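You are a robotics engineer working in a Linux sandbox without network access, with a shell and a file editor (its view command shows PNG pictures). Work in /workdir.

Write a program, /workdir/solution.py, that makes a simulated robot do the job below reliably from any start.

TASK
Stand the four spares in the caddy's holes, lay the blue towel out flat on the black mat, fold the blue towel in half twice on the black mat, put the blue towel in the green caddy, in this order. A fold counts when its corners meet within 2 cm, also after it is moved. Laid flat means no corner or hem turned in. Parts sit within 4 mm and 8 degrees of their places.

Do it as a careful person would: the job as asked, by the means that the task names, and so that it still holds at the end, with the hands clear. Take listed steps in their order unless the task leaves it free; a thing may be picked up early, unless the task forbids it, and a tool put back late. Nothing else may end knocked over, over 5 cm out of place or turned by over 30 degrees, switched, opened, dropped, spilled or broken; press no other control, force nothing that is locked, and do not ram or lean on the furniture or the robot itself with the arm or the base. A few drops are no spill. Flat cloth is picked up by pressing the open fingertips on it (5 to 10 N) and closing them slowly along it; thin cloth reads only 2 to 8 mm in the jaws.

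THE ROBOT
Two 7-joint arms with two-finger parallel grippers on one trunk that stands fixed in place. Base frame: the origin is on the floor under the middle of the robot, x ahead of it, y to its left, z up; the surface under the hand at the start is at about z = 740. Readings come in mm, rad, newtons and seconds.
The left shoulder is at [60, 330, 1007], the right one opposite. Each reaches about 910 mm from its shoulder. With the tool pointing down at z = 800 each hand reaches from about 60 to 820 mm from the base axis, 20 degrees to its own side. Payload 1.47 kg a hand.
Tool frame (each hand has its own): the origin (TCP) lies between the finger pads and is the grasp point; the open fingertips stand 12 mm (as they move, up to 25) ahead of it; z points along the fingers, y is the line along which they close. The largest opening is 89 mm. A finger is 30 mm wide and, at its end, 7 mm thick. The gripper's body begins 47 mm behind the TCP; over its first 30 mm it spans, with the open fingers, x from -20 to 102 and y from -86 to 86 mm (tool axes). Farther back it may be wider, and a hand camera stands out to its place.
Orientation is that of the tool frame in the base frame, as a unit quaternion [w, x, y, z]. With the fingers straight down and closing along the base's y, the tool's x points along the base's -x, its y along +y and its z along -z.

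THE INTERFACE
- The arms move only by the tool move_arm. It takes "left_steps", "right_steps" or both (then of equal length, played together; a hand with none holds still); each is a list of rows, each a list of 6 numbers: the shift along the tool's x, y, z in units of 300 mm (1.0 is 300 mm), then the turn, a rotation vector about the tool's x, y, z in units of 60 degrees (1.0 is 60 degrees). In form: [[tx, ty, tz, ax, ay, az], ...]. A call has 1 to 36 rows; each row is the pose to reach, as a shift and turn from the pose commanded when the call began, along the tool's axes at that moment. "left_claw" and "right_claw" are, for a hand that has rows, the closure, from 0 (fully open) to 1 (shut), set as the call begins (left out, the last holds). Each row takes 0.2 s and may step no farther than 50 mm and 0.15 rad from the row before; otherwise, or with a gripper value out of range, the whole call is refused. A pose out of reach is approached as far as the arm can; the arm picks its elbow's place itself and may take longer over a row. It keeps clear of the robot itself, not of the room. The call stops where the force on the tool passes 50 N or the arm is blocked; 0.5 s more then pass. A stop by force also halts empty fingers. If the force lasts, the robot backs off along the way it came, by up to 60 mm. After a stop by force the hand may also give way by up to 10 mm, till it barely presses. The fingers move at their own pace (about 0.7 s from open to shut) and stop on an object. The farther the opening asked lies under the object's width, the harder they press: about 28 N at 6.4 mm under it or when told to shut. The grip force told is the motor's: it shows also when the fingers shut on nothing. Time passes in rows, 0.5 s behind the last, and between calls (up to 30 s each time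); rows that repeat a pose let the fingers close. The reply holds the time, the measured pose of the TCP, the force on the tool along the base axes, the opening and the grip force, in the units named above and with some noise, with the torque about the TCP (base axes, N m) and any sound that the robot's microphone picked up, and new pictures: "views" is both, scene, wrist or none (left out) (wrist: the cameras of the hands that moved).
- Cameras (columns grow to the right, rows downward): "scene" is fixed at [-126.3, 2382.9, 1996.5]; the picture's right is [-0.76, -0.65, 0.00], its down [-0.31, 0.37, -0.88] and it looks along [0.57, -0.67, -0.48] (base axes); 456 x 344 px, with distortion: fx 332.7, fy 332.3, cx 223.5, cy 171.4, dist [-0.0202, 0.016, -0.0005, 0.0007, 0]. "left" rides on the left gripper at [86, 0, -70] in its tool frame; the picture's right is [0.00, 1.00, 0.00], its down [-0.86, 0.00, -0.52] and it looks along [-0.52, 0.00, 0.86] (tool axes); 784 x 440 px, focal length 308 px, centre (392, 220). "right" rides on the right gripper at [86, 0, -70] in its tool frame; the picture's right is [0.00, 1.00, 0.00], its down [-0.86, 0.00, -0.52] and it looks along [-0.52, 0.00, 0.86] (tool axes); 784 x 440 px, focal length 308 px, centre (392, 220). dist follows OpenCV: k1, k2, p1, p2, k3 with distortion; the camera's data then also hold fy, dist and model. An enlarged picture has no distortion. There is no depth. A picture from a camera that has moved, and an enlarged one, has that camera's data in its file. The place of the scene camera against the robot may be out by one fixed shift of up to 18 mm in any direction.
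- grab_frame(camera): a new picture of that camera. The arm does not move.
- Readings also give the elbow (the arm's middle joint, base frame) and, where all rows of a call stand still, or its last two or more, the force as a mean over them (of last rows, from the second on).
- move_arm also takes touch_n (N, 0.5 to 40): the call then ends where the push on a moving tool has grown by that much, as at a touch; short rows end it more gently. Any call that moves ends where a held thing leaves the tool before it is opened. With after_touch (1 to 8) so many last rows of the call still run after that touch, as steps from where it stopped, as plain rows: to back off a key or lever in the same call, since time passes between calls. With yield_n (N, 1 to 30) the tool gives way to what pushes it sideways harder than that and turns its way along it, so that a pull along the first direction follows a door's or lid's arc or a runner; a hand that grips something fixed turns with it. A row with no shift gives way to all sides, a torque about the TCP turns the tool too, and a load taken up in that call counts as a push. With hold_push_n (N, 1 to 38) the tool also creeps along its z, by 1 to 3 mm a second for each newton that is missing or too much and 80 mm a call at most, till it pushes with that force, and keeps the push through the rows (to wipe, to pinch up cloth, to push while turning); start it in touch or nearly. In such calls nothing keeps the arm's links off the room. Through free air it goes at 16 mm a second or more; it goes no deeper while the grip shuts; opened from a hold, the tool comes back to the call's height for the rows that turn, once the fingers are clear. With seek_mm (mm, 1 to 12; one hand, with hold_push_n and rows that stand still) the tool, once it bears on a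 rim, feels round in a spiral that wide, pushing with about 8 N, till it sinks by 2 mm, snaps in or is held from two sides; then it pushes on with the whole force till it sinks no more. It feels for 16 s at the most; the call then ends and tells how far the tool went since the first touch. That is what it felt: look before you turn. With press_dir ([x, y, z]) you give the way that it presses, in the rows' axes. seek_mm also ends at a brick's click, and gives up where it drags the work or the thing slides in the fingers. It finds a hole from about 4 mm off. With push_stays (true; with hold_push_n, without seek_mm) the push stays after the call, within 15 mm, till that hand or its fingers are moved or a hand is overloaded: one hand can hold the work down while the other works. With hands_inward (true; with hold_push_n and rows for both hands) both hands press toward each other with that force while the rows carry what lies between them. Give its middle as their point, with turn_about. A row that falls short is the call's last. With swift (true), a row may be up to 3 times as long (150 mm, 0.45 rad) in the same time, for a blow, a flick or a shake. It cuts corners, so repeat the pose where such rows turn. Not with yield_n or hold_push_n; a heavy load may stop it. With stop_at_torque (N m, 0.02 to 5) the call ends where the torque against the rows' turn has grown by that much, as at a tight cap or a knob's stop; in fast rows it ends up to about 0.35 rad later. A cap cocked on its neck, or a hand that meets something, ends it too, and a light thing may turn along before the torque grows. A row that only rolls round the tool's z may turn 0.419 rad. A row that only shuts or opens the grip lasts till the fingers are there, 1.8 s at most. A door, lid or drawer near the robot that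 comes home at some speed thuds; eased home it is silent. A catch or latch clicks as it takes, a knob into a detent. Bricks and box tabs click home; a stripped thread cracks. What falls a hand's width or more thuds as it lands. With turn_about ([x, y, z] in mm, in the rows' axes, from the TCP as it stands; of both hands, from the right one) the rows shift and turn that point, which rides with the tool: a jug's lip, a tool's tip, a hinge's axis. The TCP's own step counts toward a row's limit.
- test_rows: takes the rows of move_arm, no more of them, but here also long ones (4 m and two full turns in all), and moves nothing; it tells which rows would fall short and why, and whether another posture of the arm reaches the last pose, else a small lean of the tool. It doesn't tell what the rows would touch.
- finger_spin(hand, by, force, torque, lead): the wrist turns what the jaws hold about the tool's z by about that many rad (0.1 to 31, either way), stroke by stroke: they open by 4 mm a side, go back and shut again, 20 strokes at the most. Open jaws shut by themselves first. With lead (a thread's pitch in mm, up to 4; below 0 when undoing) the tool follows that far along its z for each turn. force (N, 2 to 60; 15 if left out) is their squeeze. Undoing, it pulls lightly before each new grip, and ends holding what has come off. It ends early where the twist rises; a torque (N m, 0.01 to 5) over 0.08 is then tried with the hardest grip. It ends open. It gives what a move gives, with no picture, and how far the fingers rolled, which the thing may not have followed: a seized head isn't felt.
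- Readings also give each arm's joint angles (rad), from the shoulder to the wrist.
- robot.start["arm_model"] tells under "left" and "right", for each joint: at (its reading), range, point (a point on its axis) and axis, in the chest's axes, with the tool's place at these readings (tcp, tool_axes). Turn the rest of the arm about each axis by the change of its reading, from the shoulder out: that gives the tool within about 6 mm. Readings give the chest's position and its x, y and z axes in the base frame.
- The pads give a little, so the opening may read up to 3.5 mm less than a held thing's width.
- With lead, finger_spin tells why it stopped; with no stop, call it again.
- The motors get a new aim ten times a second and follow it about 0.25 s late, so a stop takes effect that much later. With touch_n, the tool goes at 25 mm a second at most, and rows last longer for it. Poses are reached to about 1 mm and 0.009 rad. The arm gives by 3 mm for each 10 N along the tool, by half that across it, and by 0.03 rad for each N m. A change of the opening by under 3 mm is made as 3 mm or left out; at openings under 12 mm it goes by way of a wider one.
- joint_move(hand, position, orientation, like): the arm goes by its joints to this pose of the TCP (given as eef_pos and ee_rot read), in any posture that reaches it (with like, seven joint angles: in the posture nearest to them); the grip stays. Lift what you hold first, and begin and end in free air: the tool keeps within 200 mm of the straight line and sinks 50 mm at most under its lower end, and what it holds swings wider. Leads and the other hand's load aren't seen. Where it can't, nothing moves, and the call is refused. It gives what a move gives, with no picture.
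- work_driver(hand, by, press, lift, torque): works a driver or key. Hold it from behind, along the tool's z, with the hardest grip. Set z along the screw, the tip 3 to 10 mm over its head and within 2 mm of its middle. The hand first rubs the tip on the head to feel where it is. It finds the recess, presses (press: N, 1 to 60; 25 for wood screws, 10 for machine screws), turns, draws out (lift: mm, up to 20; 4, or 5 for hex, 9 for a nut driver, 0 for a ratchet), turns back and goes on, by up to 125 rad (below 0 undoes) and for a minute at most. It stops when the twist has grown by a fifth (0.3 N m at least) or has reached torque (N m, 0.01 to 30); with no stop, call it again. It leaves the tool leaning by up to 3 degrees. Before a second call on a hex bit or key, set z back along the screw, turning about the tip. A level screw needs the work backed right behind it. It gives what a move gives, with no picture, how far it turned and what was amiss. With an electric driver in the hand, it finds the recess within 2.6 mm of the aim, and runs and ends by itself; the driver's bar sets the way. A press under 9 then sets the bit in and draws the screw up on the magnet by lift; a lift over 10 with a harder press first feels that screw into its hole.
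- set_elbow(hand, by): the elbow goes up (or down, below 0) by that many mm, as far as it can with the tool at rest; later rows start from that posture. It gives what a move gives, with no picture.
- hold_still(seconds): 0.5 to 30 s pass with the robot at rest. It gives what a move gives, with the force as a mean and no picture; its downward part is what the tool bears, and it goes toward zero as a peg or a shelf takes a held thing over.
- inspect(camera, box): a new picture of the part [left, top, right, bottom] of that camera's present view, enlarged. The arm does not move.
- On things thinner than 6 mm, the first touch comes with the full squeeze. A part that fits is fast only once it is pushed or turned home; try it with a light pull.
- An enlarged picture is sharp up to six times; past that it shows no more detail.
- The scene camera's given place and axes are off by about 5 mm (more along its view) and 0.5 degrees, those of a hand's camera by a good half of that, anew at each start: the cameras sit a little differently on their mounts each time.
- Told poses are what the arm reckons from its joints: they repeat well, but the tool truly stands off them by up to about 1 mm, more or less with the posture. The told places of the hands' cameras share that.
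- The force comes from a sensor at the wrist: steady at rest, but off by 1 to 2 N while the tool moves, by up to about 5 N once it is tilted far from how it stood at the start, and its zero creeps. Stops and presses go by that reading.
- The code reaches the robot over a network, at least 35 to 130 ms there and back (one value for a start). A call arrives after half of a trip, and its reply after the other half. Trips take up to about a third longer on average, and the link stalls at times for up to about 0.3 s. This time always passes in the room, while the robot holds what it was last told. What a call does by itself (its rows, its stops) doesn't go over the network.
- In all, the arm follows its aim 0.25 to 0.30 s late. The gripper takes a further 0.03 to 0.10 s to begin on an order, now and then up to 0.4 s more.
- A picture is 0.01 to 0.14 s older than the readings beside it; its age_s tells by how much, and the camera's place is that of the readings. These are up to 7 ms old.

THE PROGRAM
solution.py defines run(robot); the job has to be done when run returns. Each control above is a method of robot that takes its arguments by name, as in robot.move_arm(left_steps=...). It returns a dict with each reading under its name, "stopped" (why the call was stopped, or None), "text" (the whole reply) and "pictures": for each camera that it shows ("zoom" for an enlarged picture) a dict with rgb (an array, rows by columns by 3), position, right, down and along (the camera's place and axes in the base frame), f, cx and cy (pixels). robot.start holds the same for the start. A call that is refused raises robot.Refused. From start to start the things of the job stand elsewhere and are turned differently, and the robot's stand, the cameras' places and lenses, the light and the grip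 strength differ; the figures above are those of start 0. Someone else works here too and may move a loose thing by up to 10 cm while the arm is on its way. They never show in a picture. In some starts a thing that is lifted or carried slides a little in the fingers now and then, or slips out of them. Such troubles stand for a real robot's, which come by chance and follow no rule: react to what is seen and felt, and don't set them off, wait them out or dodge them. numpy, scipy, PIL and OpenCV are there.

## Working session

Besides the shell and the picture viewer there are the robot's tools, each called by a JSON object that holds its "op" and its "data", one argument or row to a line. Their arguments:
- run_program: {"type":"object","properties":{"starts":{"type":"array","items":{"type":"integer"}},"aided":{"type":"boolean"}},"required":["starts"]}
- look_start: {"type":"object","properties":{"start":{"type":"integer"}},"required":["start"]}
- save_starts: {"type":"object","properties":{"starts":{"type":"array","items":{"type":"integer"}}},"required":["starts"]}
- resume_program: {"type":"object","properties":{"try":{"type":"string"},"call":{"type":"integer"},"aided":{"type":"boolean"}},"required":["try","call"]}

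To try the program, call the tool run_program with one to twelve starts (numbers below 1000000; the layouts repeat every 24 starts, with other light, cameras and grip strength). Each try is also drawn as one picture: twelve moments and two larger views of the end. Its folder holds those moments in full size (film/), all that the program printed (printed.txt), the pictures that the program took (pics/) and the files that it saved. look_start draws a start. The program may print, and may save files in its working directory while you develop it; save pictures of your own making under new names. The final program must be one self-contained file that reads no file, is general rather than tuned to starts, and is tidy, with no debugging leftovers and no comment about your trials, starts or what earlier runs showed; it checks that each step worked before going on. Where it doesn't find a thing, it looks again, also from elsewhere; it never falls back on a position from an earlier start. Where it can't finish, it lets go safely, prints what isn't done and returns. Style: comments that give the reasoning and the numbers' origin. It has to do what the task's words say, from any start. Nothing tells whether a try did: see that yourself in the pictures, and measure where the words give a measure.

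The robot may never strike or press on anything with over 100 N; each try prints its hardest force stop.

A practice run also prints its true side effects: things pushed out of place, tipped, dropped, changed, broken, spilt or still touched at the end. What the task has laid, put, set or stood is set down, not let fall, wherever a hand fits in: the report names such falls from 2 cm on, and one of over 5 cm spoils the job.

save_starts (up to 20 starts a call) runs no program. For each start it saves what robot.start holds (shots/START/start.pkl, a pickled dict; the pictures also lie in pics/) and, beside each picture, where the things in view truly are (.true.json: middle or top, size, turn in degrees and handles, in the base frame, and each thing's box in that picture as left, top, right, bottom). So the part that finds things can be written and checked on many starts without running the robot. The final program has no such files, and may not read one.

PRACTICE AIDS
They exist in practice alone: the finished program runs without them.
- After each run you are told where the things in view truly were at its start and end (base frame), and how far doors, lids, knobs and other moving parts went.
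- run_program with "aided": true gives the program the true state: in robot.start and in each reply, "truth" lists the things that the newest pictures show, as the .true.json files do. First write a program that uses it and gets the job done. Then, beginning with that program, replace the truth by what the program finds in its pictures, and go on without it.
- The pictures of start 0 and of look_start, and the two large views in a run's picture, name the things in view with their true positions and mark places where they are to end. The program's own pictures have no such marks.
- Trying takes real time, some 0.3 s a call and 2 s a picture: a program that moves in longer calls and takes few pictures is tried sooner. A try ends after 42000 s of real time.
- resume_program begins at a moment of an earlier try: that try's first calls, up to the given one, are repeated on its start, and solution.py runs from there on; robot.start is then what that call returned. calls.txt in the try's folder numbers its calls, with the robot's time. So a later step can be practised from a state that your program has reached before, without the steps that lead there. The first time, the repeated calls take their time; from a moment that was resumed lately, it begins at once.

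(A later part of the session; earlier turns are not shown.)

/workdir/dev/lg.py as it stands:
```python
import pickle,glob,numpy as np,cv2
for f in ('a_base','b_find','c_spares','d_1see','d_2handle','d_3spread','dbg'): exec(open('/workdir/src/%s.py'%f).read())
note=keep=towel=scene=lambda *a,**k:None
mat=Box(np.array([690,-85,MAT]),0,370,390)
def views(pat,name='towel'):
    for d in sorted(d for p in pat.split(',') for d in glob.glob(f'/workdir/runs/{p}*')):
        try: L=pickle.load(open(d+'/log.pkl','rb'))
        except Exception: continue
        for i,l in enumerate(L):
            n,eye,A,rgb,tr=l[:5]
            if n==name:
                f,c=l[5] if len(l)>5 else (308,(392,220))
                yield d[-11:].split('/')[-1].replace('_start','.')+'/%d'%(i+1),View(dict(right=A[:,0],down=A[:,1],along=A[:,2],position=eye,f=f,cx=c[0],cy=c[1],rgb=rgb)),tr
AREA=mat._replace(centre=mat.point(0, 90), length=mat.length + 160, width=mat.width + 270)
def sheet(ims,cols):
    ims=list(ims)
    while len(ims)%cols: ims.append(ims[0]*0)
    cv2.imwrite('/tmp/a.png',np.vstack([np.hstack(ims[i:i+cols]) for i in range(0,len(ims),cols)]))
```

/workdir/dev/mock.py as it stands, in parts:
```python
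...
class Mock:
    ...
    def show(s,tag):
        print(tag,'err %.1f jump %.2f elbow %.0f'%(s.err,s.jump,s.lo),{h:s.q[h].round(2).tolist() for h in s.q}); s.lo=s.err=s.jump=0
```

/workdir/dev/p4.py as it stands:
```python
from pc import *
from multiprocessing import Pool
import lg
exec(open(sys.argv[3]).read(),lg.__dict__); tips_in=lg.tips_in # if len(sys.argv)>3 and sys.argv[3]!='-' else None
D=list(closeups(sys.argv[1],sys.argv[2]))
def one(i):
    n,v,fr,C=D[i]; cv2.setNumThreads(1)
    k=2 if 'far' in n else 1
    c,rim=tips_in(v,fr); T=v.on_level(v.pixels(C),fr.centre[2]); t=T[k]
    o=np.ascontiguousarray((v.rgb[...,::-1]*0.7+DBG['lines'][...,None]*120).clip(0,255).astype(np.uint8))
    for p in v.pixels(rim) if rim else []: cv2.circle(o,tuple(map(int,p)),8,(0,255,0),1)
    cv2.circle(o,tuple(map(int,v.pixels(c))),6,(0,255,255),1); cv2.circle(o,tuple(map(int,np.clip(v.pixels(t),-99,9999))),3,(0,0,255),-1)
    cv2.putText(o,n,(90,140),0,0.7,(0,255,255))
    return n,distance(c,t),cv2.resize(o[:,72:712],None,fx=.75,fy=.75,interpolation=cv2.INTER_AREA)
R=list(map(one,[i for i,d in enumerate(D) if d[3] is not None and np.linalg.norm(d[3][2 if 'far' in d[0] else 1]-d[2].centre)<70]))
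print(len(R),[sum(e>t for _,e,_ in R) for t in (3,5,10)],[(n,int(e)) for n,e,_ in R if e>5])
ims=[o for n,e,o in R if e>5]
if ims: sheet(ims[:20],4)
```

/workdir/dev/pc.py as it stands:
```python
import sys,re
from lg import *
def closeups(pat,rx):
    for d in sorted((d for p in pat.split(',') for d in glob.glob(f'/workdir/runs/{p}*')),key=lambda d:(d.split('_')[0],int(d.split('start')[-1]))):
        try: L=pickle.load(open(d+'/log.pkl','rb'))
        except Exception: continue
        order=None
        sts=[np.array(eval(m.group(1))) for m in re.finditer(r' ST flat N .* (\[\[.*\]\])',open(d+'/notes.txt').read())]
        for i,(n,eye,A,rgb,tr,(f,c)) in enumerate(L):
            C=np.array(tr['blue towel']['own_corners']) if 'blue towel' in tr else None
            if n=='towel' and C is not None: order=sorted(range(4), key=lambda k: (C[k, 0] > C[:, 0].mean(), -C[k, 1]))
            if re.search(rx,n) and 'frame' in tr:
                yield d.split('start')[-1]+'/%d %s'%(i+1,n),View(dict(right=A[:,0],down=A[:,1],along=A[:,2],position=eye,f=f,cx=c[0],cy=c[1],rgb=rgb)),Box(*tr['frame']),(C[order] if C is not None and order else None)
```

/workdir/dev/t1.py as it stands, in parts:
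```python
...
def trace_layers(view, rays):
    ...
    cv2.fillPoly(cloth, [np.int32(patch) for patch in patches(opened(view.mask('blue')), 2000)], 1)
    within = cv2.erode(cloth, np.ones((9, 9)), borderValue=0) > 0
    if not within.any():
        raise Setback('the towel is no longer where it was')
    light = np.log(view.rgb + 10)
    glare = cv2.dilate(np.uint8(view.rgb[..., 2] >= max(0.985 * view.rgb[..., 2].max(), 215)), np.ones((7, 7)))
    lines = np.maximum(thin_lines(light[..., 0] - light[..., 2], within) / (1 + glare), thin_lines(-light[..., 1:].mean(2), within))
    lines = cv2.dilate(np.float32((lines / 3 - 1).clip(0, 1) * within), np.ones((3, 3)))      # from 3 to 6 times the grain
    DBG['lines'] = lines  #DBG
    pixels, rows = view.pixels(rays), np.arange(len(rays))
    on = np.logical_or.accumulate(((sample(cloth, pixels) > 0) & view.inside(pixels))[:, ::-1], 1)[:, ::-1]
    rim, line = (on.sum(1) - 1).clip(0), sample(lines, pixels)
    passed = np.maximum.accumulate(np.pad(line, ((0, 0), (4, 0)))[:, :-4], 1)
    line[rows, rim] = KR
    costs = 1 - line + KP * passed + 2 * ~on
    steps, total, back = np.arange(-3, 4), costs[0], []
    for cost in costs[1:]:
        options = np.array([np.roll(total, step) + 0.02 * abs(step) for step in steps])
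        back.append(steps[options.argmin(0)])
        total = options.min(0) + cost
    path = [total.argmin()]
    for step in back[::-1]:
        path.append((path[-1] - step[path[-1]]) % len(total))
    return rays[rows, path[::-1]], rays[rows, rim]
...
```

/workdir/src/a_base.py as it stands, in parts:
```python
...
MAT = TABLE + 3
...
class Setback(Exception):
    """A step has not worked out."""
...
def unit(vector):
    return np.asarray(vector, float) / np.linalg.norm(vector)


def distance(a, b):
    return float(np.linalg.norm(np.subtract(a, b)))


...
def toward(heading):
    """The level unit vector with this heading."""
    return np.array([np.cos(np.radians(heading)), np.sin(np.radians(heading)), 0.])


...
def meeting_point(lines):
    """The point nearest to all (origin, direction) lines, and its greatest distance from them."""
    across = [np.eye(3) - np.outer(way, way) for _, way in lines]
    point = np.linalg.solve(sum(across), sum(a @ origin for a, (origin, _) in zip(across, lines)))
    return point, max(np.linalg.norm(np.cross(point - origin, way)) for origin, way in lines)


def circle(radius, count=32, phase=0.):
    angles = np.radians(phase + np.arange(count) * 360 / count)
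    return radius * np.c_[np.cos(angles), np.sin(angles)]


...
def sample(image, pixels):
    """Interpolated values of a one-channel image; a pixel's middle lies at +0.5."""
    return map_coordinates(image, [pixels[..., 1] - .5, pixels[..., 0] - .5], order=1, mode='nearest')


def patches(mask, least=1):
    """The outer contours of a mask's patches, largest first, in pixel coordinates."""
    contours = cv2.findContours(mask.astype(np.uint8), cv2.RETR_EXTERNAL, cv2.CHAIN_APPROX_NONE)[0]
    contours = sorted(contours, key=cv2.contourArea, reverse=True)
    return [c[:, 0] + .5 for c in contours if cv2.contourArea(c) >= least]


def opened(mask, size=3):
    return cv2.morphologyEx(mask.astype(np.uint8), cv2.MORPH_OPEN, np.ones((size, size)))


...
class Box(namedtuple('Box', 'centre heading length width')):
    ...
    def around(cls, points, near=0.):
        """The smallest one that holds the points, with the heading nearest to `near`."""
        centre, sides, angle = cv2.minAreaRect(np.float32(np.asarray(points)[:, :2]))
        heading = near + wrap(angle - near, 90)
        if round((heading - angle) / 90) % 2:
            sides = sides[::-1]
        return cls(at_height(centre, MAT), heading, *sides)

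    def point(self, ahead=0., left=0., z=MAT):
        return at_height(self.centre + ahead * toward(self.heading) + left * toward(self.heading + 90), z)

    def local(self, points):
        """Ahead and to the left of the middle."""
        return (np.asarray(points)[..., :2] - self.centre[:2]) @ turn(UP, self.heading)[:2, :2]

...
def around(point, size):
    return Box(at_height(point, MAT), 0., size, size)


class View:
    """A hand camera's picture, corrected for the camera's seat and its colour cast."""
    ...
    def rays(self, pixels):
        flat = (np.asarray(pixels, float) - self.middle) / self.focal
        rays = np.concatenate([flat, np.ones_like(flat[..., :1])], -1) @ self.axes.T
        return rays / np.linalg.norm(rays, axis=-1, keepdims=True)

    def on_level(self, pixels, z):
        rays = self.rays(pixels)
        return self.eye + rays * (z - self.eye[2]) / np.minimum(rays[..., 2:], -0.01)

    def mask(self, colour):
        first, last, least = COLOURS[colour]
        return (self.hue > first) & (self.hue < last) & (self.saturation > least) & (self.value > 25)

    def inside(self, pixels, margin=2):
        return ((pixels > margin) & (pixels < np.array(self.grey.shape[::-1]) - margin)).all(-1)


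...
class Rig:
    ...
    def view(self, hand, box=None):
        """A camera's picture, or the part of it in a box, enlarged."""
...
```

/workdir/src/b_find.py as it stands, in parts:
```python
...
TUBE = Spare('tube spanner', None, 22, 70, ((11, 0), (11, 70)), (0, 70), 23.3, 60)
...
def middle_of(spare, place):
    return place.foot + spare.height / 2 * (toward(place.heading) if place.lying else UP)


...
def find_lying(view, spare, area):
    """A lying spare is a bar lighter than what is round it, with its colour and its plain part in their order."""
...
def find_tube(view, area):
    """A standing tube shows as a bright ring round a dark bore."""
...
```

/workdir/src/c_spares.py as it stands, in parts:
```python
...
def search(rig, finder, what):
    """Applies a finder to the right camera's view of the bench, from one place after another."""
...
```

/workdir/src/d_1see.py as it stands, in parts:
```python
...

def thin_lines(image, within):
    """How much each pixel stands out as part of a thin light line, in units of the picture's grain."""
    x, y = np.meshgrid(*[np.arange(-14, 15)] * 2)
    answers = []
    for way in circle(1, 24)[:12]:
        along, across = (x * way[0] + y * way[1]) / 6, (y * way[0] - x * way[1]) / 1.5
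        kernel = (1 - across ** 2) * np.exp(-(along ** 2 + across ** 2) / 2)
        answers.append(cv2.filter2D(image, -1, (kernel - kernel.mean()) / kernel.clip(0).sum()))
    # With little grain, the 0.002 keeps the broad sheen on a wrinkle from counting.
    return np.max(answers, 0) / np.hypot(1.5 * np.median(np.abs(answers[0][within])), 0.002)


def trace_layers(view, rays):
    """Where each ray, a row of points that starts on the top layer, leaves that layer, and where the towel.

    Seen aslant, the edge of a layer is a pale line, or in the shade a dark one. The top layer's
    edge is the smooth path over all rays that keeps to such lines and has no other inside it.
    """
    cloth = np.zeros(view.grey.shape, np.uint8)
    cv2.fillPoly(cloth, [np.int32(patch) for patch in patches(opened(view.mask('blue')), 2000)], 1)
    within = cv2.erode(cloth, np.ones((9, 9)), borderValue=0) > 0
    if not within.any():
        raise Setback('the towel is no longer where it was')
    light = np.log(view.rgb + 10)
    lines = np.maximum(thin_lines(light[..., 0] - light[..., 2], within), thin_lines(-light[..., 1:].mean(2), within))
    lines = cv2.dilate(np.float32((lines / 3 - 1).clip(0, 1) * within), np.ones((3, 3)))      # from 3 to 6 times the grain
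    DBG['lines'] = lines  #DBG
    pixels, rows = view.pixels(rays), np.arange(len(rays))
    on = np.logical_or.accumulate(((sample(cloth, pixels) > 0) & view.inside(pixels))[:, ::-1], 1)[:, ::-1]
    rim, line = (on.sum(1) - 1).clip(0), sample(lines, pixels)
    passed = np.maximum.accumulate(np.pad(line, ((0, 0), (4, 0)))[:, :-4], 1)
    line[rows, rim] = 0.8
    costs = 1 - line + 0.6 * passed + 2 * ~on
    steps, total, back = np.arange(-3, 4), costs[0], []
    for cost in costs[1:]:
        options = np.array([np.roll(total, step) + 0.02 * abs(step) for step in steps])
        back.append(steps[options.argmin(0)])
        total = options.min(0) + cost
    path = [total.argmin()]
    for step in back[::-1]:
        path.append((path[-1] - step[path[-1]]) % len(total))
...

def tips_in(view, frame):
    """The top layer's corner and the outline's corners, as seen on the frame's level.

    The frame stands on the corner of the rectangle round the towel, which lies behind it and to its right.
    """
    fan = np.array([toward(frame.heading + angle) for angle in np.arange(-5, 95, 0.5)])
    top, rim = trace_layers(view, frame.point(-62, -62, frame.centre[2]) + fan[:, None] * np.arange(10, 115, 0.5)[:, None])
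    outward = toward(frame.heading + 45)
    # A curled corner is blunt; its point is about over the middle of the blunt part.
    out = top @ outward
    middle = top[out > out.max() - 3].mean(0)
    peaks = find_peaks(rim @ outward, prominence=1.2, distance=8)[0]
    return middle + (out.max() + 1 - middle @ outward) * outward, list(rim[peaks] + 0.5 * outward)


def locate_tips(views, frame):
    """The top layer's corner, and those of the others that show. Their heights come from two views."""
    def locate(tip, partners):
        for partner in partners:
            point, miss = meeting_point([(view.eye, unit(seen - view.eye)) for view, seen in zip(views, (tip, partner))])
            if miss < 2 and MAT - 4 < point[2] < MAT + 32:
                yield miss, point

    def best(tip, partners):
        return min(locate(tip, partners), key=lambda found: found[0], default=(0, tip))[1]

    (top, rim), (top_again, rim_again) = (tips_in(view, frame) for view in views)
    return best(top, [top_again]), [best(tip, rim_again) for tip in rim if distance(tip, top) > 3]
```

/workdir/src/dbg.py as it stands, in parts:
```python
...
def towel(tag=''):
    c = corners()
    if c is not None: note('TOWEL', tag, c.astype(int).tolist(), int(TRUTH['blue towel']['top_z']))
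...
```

View /tmp/a.png

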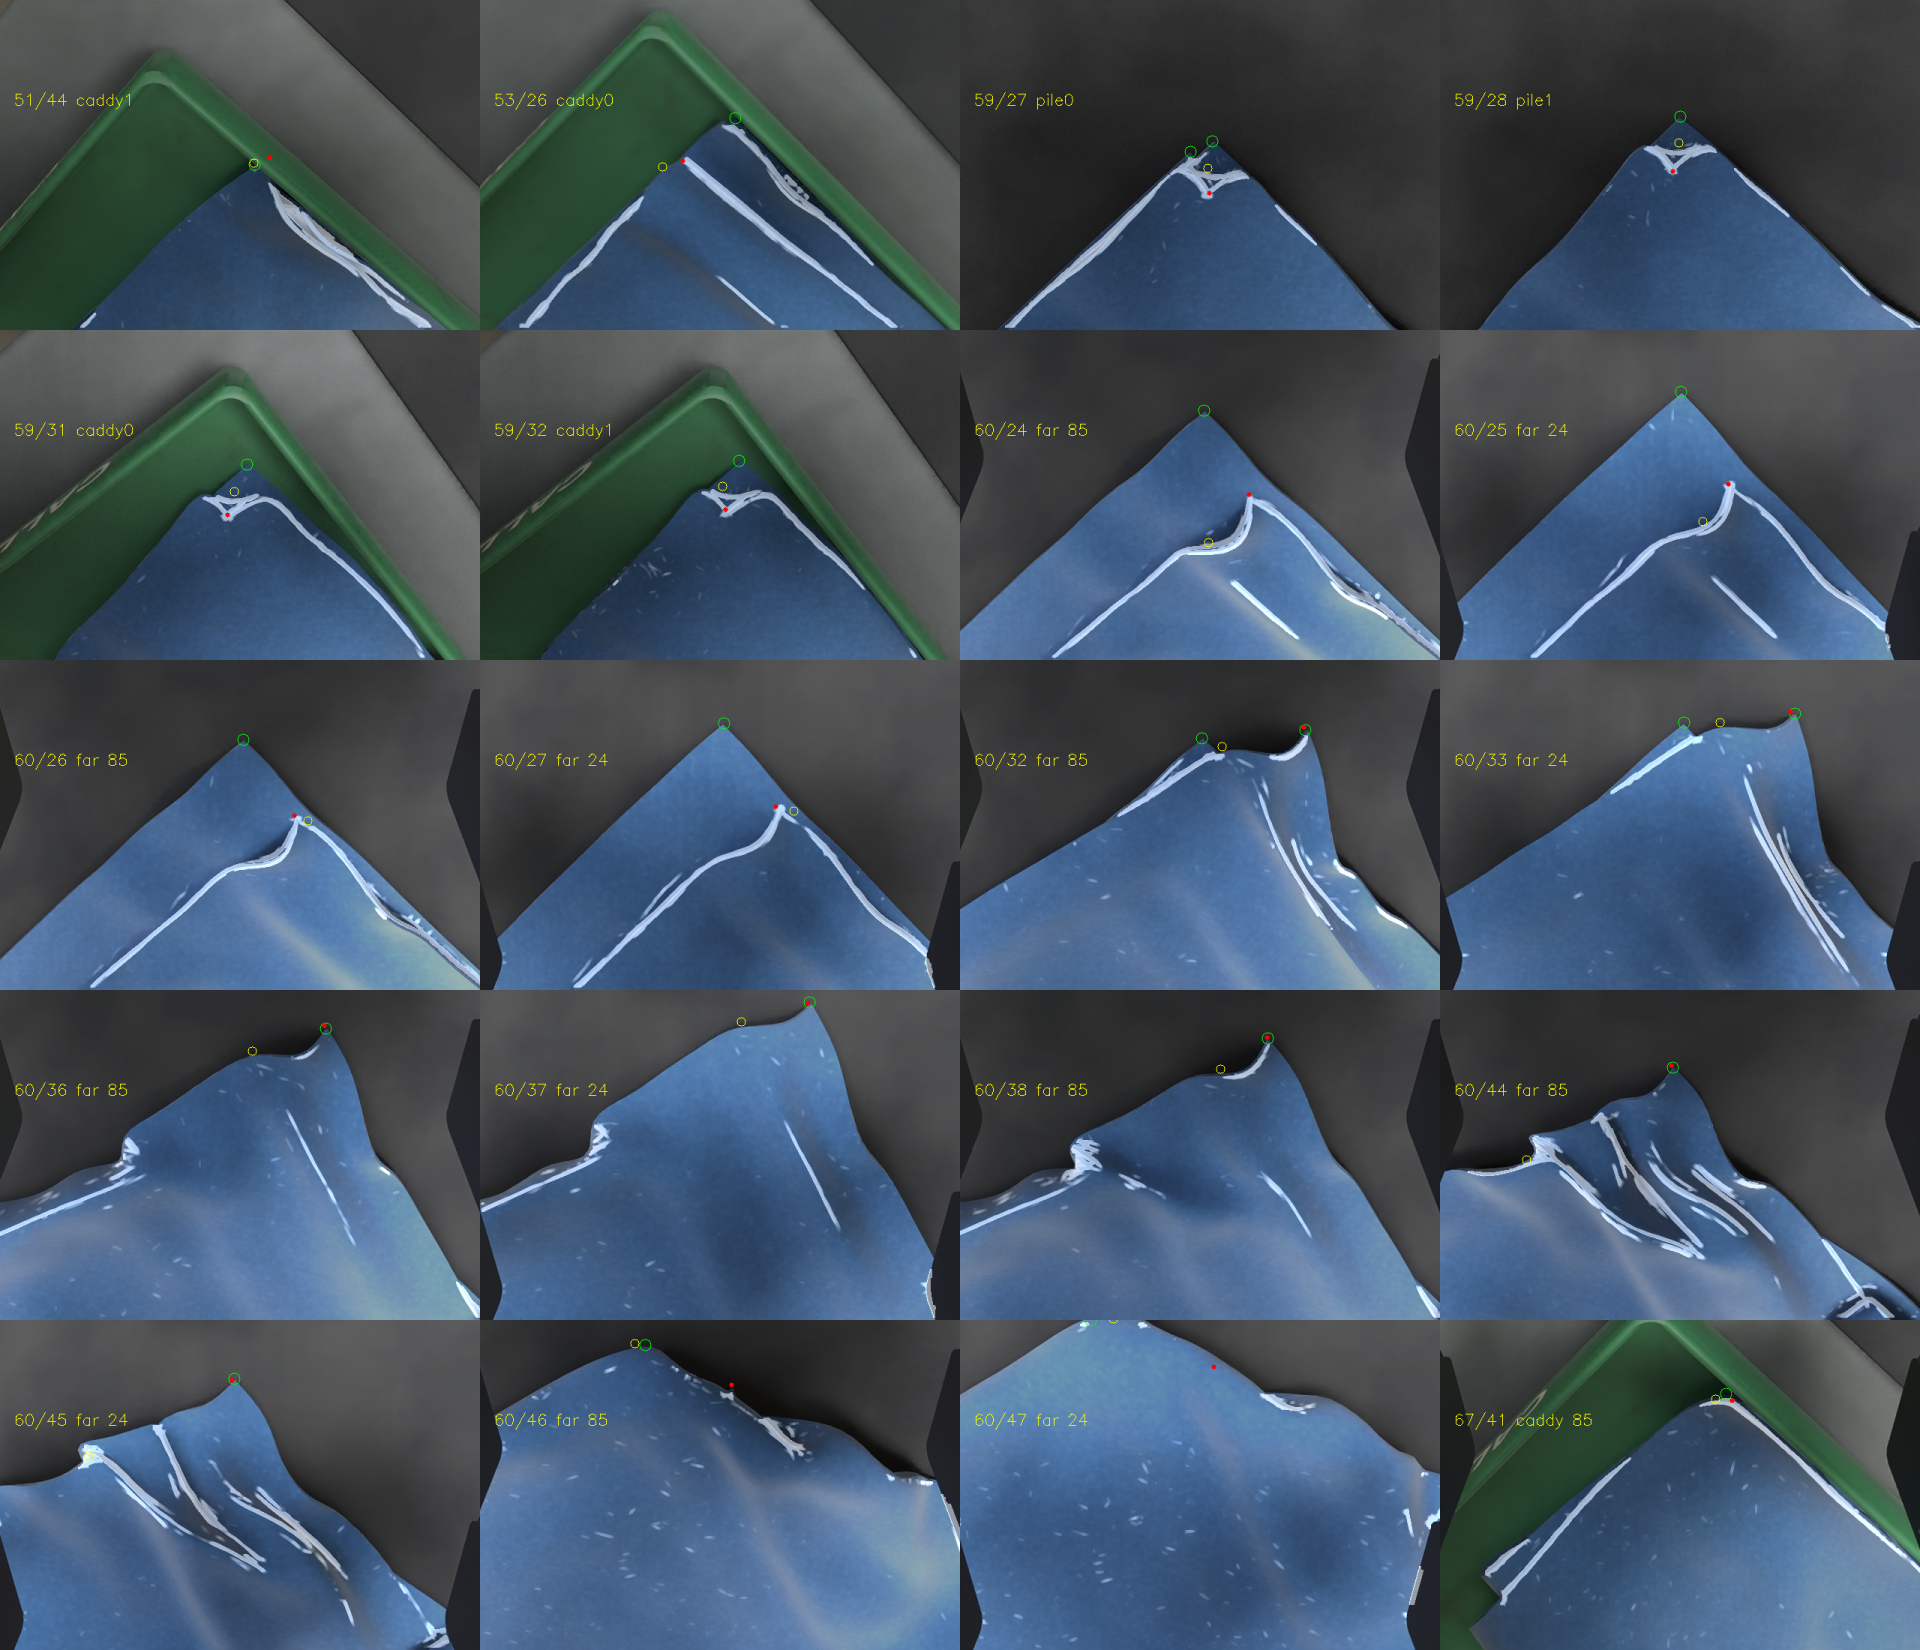

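```bash
cd /workdir/dev; python3 - <<'E'
a=open('t1.py').read()
a=a.replace('''    DBG['lines'] = lines  #DBG
''','''    for piece in patches(cv2.dilate(np.uint8(lines > 0.3), np.ones((15, 15)))):
        if cv2.minEnclosingCircle(np.float32(piece))[1] < 110 and sample(within * 1., piece).all():
            cv2.fillPoly(lines, [np.int32(piece)], 0)       # short, and ending within the cloth: a crease
    DBG['lines'] = lines  #DBG
''').replace('np.arange(-3, 4)','np.arange(-5, 6)')
open('t1.py','w').write(a)
E
time timeout 300 python3 p4.py 098,100 'far|pile|caddy' t1.py
```

```text
197 [34, 18, 7] [('51/44 caddy1', 5), ('56/13 far0', 6), ('56/15 far1', 6), ('59/27 pile0', 8), ('59/28 pile1', 9), ('59/31 caddy0', 8), ('59/32 caddy1', 7), ('60/24 far 85', 16), ('60/25 far 24', 6), ('60/26 far 85', 5), ('60/27 far 24', 5), ('60/32 far 85', 23), ('60/33 far 24', 19), ('60/44 far 85', 53), ('60/45 far 24', 49), ('60/46 far 85', 33), ('60/47 far 24', 32), ('67/41 caddy 85', 5)]
real	1m30.802s
user	1m26.958s
sys	0m3.993s
```

```bash
cd /workdir/dev; cp -r ../src ../src_bak3; python3 - <<'E'
s=open('../src/d_1see.py').read()
new='''def thin_lines(image, within):
    """How much each pixel stands out as part of a thin light line, in units of the picture's grain."""
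    x, y = np.meshgrid(*[np.arange(-14, 15)] * 2)
    answers = []
    for way in circle(1, 24)[:12]:
        along, across = (x * way[0] + y * way[1]) / 6, (y * way[0] - x * way[1]) / 1.5
        kernel = (1 - across ** 2) * np.exp(-(along ** 2 + across ** 2) / 2)
        answers.append(cv2.filter2D(image, -1, (kernel - kernel.mean()) / kernel.clip(0).sum()))
    # An edge is 4 pixels wide; the sheen on a wrinkle is 20, and is taken off.
    sheen = (cv2.GaussianBlur(image, (0, 0), 3.5) - cv2.GaussianBlur(image, (0, 0), 9)).clip(0)
    return (np.max(answers, 0) - 0.6 * sheen) / np.hypot(1.5 * np.median(np.abs(answers[0][within])), 0.002)


def layer_edges(view, cloth):
    """From 0 to 1, how surely a pixel is on a layer's edge: seen aslant a pale line, or in the shade a dark one."""
    within = cv2.erode(cloth, np.ones((9, 9)), borderValue=0) > 0
    if not within.any():
        raise Setback('the towel is no longer where it was')
    light, blue = np.log(view.rgb + 10), view.rgb[..., 2]
    # The weave drops out of the ratio of red to blue, except where the blue is overexposed.
    glare = cv2.dilate(np.uint8(blue >= max(0.985 * blue.max(), 215)), np.ones((7, 7)))
    lines = np.maximum(thin_lines(light[..., 0] - light[..., 2], within) / (1 + glare),
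                       thin_lines(-light[..., 1:].mean(2), within))
    lines = cv2.dilate(np.float32((lines / 3 - 1).clip(0, 1) * within), np.ones((3, 3)))      # 3 to 6 times the grain
    for piece in patches(cv2.dilate(np.uint8(lines > 0.3), np.ones((15, 15)))):
        if cv2.minEnclosingCircle(np.float32(piece))[1] < 110 and sample(within * 1., piece).all():
            cv2.fillPoly(lines, [np.int32(piece)], 0)       # a short line that ends within the cloth is a crease
    DBG['lines'] = lines  #DBG
    return lines


def trace_layers(view, rays):
    """Where each ray, a row of points that starts on the top layer, leaves that layer, and where the towel.

    The top layer's edge is the cheapest smooth path over all rays. It costs to be off any edge,
    and to have another edge inside; where none shows, the outline serves.
    """
    cloth = np.zeros(view.grey.shape, np.uint8)
    cv2.fillPoly(cloth, [np.int32(patch) for patch in patches(opened(view.mask('blue')), 2000)], 1)
    pixels, rows = view.pixels(rays), np.arange(len(rays))
    on = np.logical_or.accumulate(((sample(cloth, pixels) > 0) & view.inside(pixels))[:, ::-1], 1)[:, ::-1]
    rim, line = (on.sum(1) - 1).clip(0), sample(layer_edges(view, cloth), pixels)
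    passed = np.maximum.accumulate(np.pad(line, ((0, 0), (4, 0)))[:, :-4], 1)
    line[rows, rim] = 0.7
    costs = 1 - line + 0.35 * passed + 2 * ~on
    steps, total, back = np.arange(-5, 6), costs[0], []
    for cost in costs[1:]:
        options = np.array([np.roll(total, step) + 0.02 * abs(step) for step in steps])
        back.append(steps[options.argmin(0)])
        total = options.min(0) + cost
    path = [total.argmin()]
    for step in back[::-1]:
        path.append((path[-1] - step[path[-1]]) % len(total))
    return rays[rows, path[::-1]], rays[rows, rim]


'''
s=s[:s.index('def thin_lines')]+new+s[s.index('def tips_in'):]
s=s[:s.index('def locate_tips')]+'''def locate_tips(views, frame):
    """The top layer's corner, and those of the others that show. Their heights come from two views."""
    def locate(tip, partners, otherwise):
        meetings = [meeting_point([(view.eye, unit(seen - view.eye)) for view, seen in zip(views, (tip, partner))])
                    for partner in partners]
        meetings = [(point, miss) for point, miss in meetings if miss < 2 and MAT - 4 < point[2] < MAT + 32]
        return min(meetings, key=lambda meeting: meeting[1], default=[otherwise])[0]

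    (top, rim), (top_again, rim_again) = (tips_in(view, frame) for view in views)
    # Where the views disagree, the inner corner is that of a crease.
    top = locate(top, [top_again], max(top, top_again, key=lambda tip: frame.local(tip).sum()))
    others = [locate(tip, rim_again, tip) for tip in rim]
    return top, [tip for tip in others if distance(*views[0].on_level(views[0].pixels([tip, top]), top[2])) > 3]
'''
open('../src/d_1see.py','w').write(s)
E
grep -v "probe\|level" ../runs/100_start62/notes.txt | cut -c1-200 | head -50; ls ../runs/100_start62 ../runs/100_start62/pics | head -80 | tr '\n' ' '; cat ../runs/100_start62/printed.txt | head -40 | cut -c1-250
```

```text
4 #1 ELBOW -417.0 [ 400.2 -232.6 1076.5]
12 #7 SETUP {'mat': [[688.8, -83.9, 743.0], 0.3, 368.5, 388.5], 'shift': {'left': [0.17, -1.73, 3.55], 'right': [-0.91, 0.14, -3.02]}, 'gains': {'left': [0.9959999918937683, 1.0219999551773071, 0.9829
23 #16 place tube spanner [ 594.3 -219.7  743. ] 0.0 False 0.0 [594.0, -220.0, 778.0]
27 #19 between tube spanner (array([ 0.1, -0.6,  0. ]), 0.0)
32 #22 STOP stopped in row 5 (right hand): the held thing left the tool; the commanded pose is now the measured one [ 660.5 -343.5  909.2] [ 450.2  329.6 1120.7]
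32 #22 SETBACK a move was stopped (stopped in row 5 (right hand): the held thing left the tool; the commanded pose is now the measured one)
50 #34 SETBACK the tube spanner is no longer where it was
69 #46 place grease pot [601.6 -81.1 743. ] -5.1 False 0.4 [602.0, -81.0, 770.0]
74 #49 between grease pot (array([ 0.1, -0.2,  0. ]), 0.20529687530897908)
86 #57 first touch grease pot [  0.1   0.3 -28.1] 40.6
90 #61 seated grease pot (array([ -0.8,  -0.4, -29. ]), 0.9491382269957025)
101 #67 place plug carton [ 633.9 -165.9  743. ] 39.0 False 0.7 [634.0, -165.0, 780.0]
106 #70 between plug carton (array([-0.2, -0.4,  0. ]), 0.5089444239928786)
119 #78 STOP stopped in row 6 (right hand): the force on the tool changed by as much as was asked; the commanded pose now lies on the row's line, as far along as t [ 788.9 -434.3  819.5] [ 450.1  329.
119 #78 first touch plug carton [ -0.2  -0.1 -27.9] 24.2
122 #82 seated plug carton (array([ -0.1,  -0.6, -29. ]), 0.26949645127541577)
134 #88 place oil phial [ 721.8 -229.3  743. ] 120.1 False 0.4 [722.0, -229.0, 785.0]
139 #91 between oil phial (array([-0.4, -0.2,  0. ]), 1.6579011477628178)
150 #99 first touch oil phial [  0.2   0.5 -28.2] 32.0
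154 #103 seated oil phial (array([  0.1,   0.2, -29. ]), 0.5936633056331994)
164 #109 SETBACK the tube spanner is no longer where it was
182 #121 SETBACK the tube spanner is no longer where it was
201 #133 SETBACK the tube spanner is no longer where it was
219 #145 SETBACK the tube spanner is no longer where it was
237 #157 SETBACK the tube spanner is no longer where it was
241 #161 swing 90 -297.0 [ 562.2 -199.5 1069.3] [ 715.1 -391.4  898.7]
259 #172 SETBACK the tube spanner is no longer where it was
262 #174 swing 30 -303.9 [ 588.9 -272.8  918.2] [ 562.3 -200.  1068.7]
280 #185 SETBACK the tube spanner is no longer where it was
284 #189 swing 30 -224.0 [ 562.6 -199.4 1068.7] [ 715.5 -390.9  898.7]
308 #202 SETBACK no spare with an empty hole is to be seen
336 #218 swing 30 -263.0 [ 601.5 -310.8 1038.9] [ 587.3 -272.5  878.2]
341 #221 SETBACK the tube spanner is no longer where it was
359 #233 SETBACK the tube spanner is no longer where it was
377 #245 SETBACK the tube spanner is no longer where it was
394 #257 SETBACK the tube spanner is no longer where it was
398 #261 swing 30 -220.9 [ 562.6 -199.9 1069.6] [ 714.4 -391.2  898.7]
424 #276 SETBACK the tube spanner is no longer where it was
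428 #280 swing 30 -228.1 [ 561.8 -199.8 1069.7] [ 715.9 -391.9  898.7]
452 #293 SETBACK no spare with an empty hole is to be seen
478 #309 SETBACK no spare with an empty hole is to be seen
507 #327 SETBACK the tube spanner is no longer where it was
511 #331 swing 30 -234.0 [ 561.7 -200.3 1068.7] [ 715.9 -390.8  898.7]
525 #340 SETBACK the tube spanner is no longer where it was
530 #344 swing 30 -223.9 [ 562.1 -200.1 1068.6] [ 715.7 -391.1  898.7]
543 #353 SETBACK the tube spanner is no longer where it was
560 #365 SETBACK the tube spanner is no longer where it was
../runs/100_start62: calls.txt film film.png log.pkl notes.txt pics printed.txt solution.py top001.png top002.png top003.png top004.png top005.png top006.png top007.png top008.png top009.png top010.png top011.png top012.png top013.png top014.png top015.png top016.png top017.png top018.png top019.png top020.png top021.png top022.png top023.png top024.png top025.png top026.png top027.png top028.png top029.png top030.png top031.png top032.png top033.png top034.png top035.png top036.png top037.png top038.png top039.png top040.png top041.png top042.png top043.png top044.png top045.png top046.png top047.png top048.png top049.png top050.png top051.png top052.png top053.png top054.png top055.png top056.png top057.png top058.png top059.png top060.png top061.png top062.png top063.png top064.png top065.png  ../runs/100_start62/pics: 000_left.json 000_left.png 000_right.json 000_right.png Trying again: a move was stopped (stopped in row 5 (right hand): the held thing left the tool; the commanded pose is now the measured one).
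Trying again: the tube spanner is no longer where it was.
Trying again: the tube spanner is no longer where it was.
Trying again: the tube spanner is no longer where it was.
Trying again: the tube spanner is no longer where it was.
Trying again: the tube spanner is no longer where it was.
Trying again: the tube spanner is no longer where it was.
Trying again: the tube spanner is no longer where it was.
Trying again: the tube spanner is no longer where it was.
Trying again: no spare with an empty hole is to be seen.
Trying again: the tube spanner is no longer where it was.
Trying again: the tube spanner is no longer where it was.
Trying again: the tube spanner is no longer where it was.
Trying again: the tube spanner is no longer where it was.
Trying again: the tube spanner is no longer where it was.
Trying again: no spare with an empty hole is to be seen.
Trying again: no spare with an empty hole is to be seen.
Trying again: the tube spanner is no longer where it was.
Trying again: the tube spanner is no longer where it was.
Trying again: the tube spanner is no longer where it was.
Trying again: the tube spanner is no longer where it was.
Giving up: the tube spanner could not be seated. Not done: standing the spares in the caddy, laying the towel flat, folding the towel twice, putting the towel in the caddy.
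562 None None
562 real 531.3
```

```bash
cd /workdir/dev; ls ../runs/100_start62/pics/*.png | sed 's/.*\///' | tr '\n' ' '; sed -n '1,3p;105,122p' ../runs/100_start62/calls.txt | cut -c1-120; cat ../runs/100_start62/pics/$(ls ../runs/100_start62/pics | grep json | sed -n 30p)
```

```text
000_left.png 000_right.png 000_scene.png 004_left.png 005_right.png 008_right.png 009_right.png 011_right.png 014_right.png 017_right.png 019_right.png 023_right.png 031_right.png 034_right.png 036_right.png 039_right.png 041_right.png 046_right.png 049_right.png 051_right.png 054_right.png 056_right.png 060_right.png 065_right.png 075_right.png 078_right.png 080_right.png 083_right.png 086_right.png 091_right.png 101_right.png 103_right.png 106_right.png 108_right.png 112_right.png 116_right.png 125_right.png 128_right.png 130_right.png 132_right.png 137_right.png 139_right.png 141_right.png 144_right.png 146_right.png 150_right.png 153_right.png 155_right.png 157_right.png 160_right.png 164_right.png 166_right.png 168_right.png 171_right.png 173_right.png 177_right.png 179_right.png 182_right.png 184_right.png 186_right.png 191_right.png 196_right.png 198_right.png 201_right.png 203_right.png 208_right.png 210_right.png 213_right.png 215_right.png 217_right.png 221_right.png 225_right.png 227_right.png 229_right.png 231_right.png 234_right.png 236_right.png 240_right.png 242_right.png 245_right.png 247_right.png 249_right.png 251_right.png 253_right.png 257_right.png 261_right.png 263_right.png 265_right.png 267_right.png 270_right.png 274_right.png 276_right.png 278_right.png 280_right.png 282_right.png 287_right.png 289_right.png 291_right.png 293_right.png 295_right.png 300_right.png 303_right.png 305_right.png 307_right.png 309_right.png 311_right.png 314_right.png 316_right.png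 320_right.png 323_right.png 325_right.png 327_right.png 330_right.png 332_right.png 334_right.png 338_right.png 340_right.png 342_right.png 345_right.png 347_right.png 349_right.png 351_right.png 355_right.png 357_right.png 359_right.png 362_right.png 364_right.png 366_right.png 368_right.png 370_right.png 374_right.png 377_right.png 379_right.png 382_right.png 384_right.png 388_right.png 391_right.png 393_right.png 395_right.png 397_right.png 401_right.png 404_right.png 406_right.png 408_right.png 410_right.png 1 4.5 s joint_move
2 8.8 s joint_move
3 8.8 s grab_frame
105 157.1 s grab_frame
106 160.4 s move_arm
107 160.5 s grab_frame
108 164.3 s move_arm
109 164.4 s grab_frame
110 165.6 s move_arm
111 166.6 s move_arm
112 168.4 s move_arm
113 168.6 s grab_frame
114 171.2 s move_arm
115 171.3 s grab_frame
116 174.2 s move_arm
117 174.2 s grab_frame
118 177.6 s move_arm
119 177.7 s grab_frame
120 182.3 s move_arm
121 182.4 s grab_frame
122 183.7 s move_arm
{"position": [784.1, -431.8, 971.9], "right": [0.009, -1.0, 0.0], "down": [-0.994, -0.0089, 0.1086], "along": [-0.1086, -0.001, -0.9941], "f": 307.7, "cx": 392.0, "cy": 220.0, "age_s": 0.048}
```

```bash
cd /workdir/dev; cat > tb.py <<'E'
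from lg import *
import json,sys,re
def load(d,n):
    setup=eval(re.search(r'SETUP (.*)',open(d+'/notes.txt').read()).group(1))
    j=json.load(open(d+'/pics/%03d_right.json'%n)); j['rgb']=cv2.imread(d+'/pics/%03d_right.png'%n)[...,::-1]
    return View(j,np.array(setup['shift']['right']),np.array(setup['gains']['right']))
if __name__=='__main__':
  ims=[]
  for n in map(int,sys.argv[2:]):
    v=load('../runs/'+sys.argv[1],n); o=np.ascontiguousarray(v.rgb[...,::-1].clip(0,255).astype(np.uint8))
    area=mat._replace(length=mat.length + 40, width=mat.width + 160) if v.eye[2]>1100 else around(v.eye,110)
    s=find_tube(v,area); l=find_lying(v,TUBE,area); print(n,v.eye,s and s.foot,round(DBG['tube'],2),l and (middle_of(TUBE,l),l.heading),round(DBG['lying'],2))
    if l: cv2.line(o,*[tuple(map(int,v.pixels(l.foot+k*toward(l.heading)))) for k in (0,70)],(0,0,255))
    ims.append(cv2.resize(o,None,fx=.8,fy=.8,interpolation=cv2.INTER_AREA))
  sheet(ims,3)
E
python3 tb.py 100_start62 36 39 125 128 130 132 137 139 141 157 160 164
```

```text
36 [ 599.4 -199.5 1176.6] None 0.14 None 0.56
39 [ 670.4 -199.4 1135.4] None 0.12 (array([ 637., -272.,  754.]), 96) 0.64
125 [ 795.2 -389.9  989.9] None 0.08 None 0.05
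128 [ 600.4 -200.3 1176.9] None 0.11 None 0.57
130 [ 670.7 -199.  1136.3] None 0.14 (array([ 637., -272.,  754.]), 100) 0.62
132 [ 637.6 -271.   981. ] None 0.05 None 0.6
137 [ 601.  -198.9 1176.9] None 0.14 None 0.55
139 [ 753.3 -389.7 1004.6] None 0.13 None 0.14
141 [ 597.8 -200.1 1176. ] None 0.12 None 0.56
157 [ 670.4 -199.6 1136.3] None 0.16 (array([ 637., -272.,  754.]), 100) 0.62
160 [ 638.2 -271.7  979.8] None 0.15 (array([ 637.2, -272.7,  754. ]), 100.0) 0.62
164 [ 600.3 -200.8 1177.1] None 0.12 None 0.57
```

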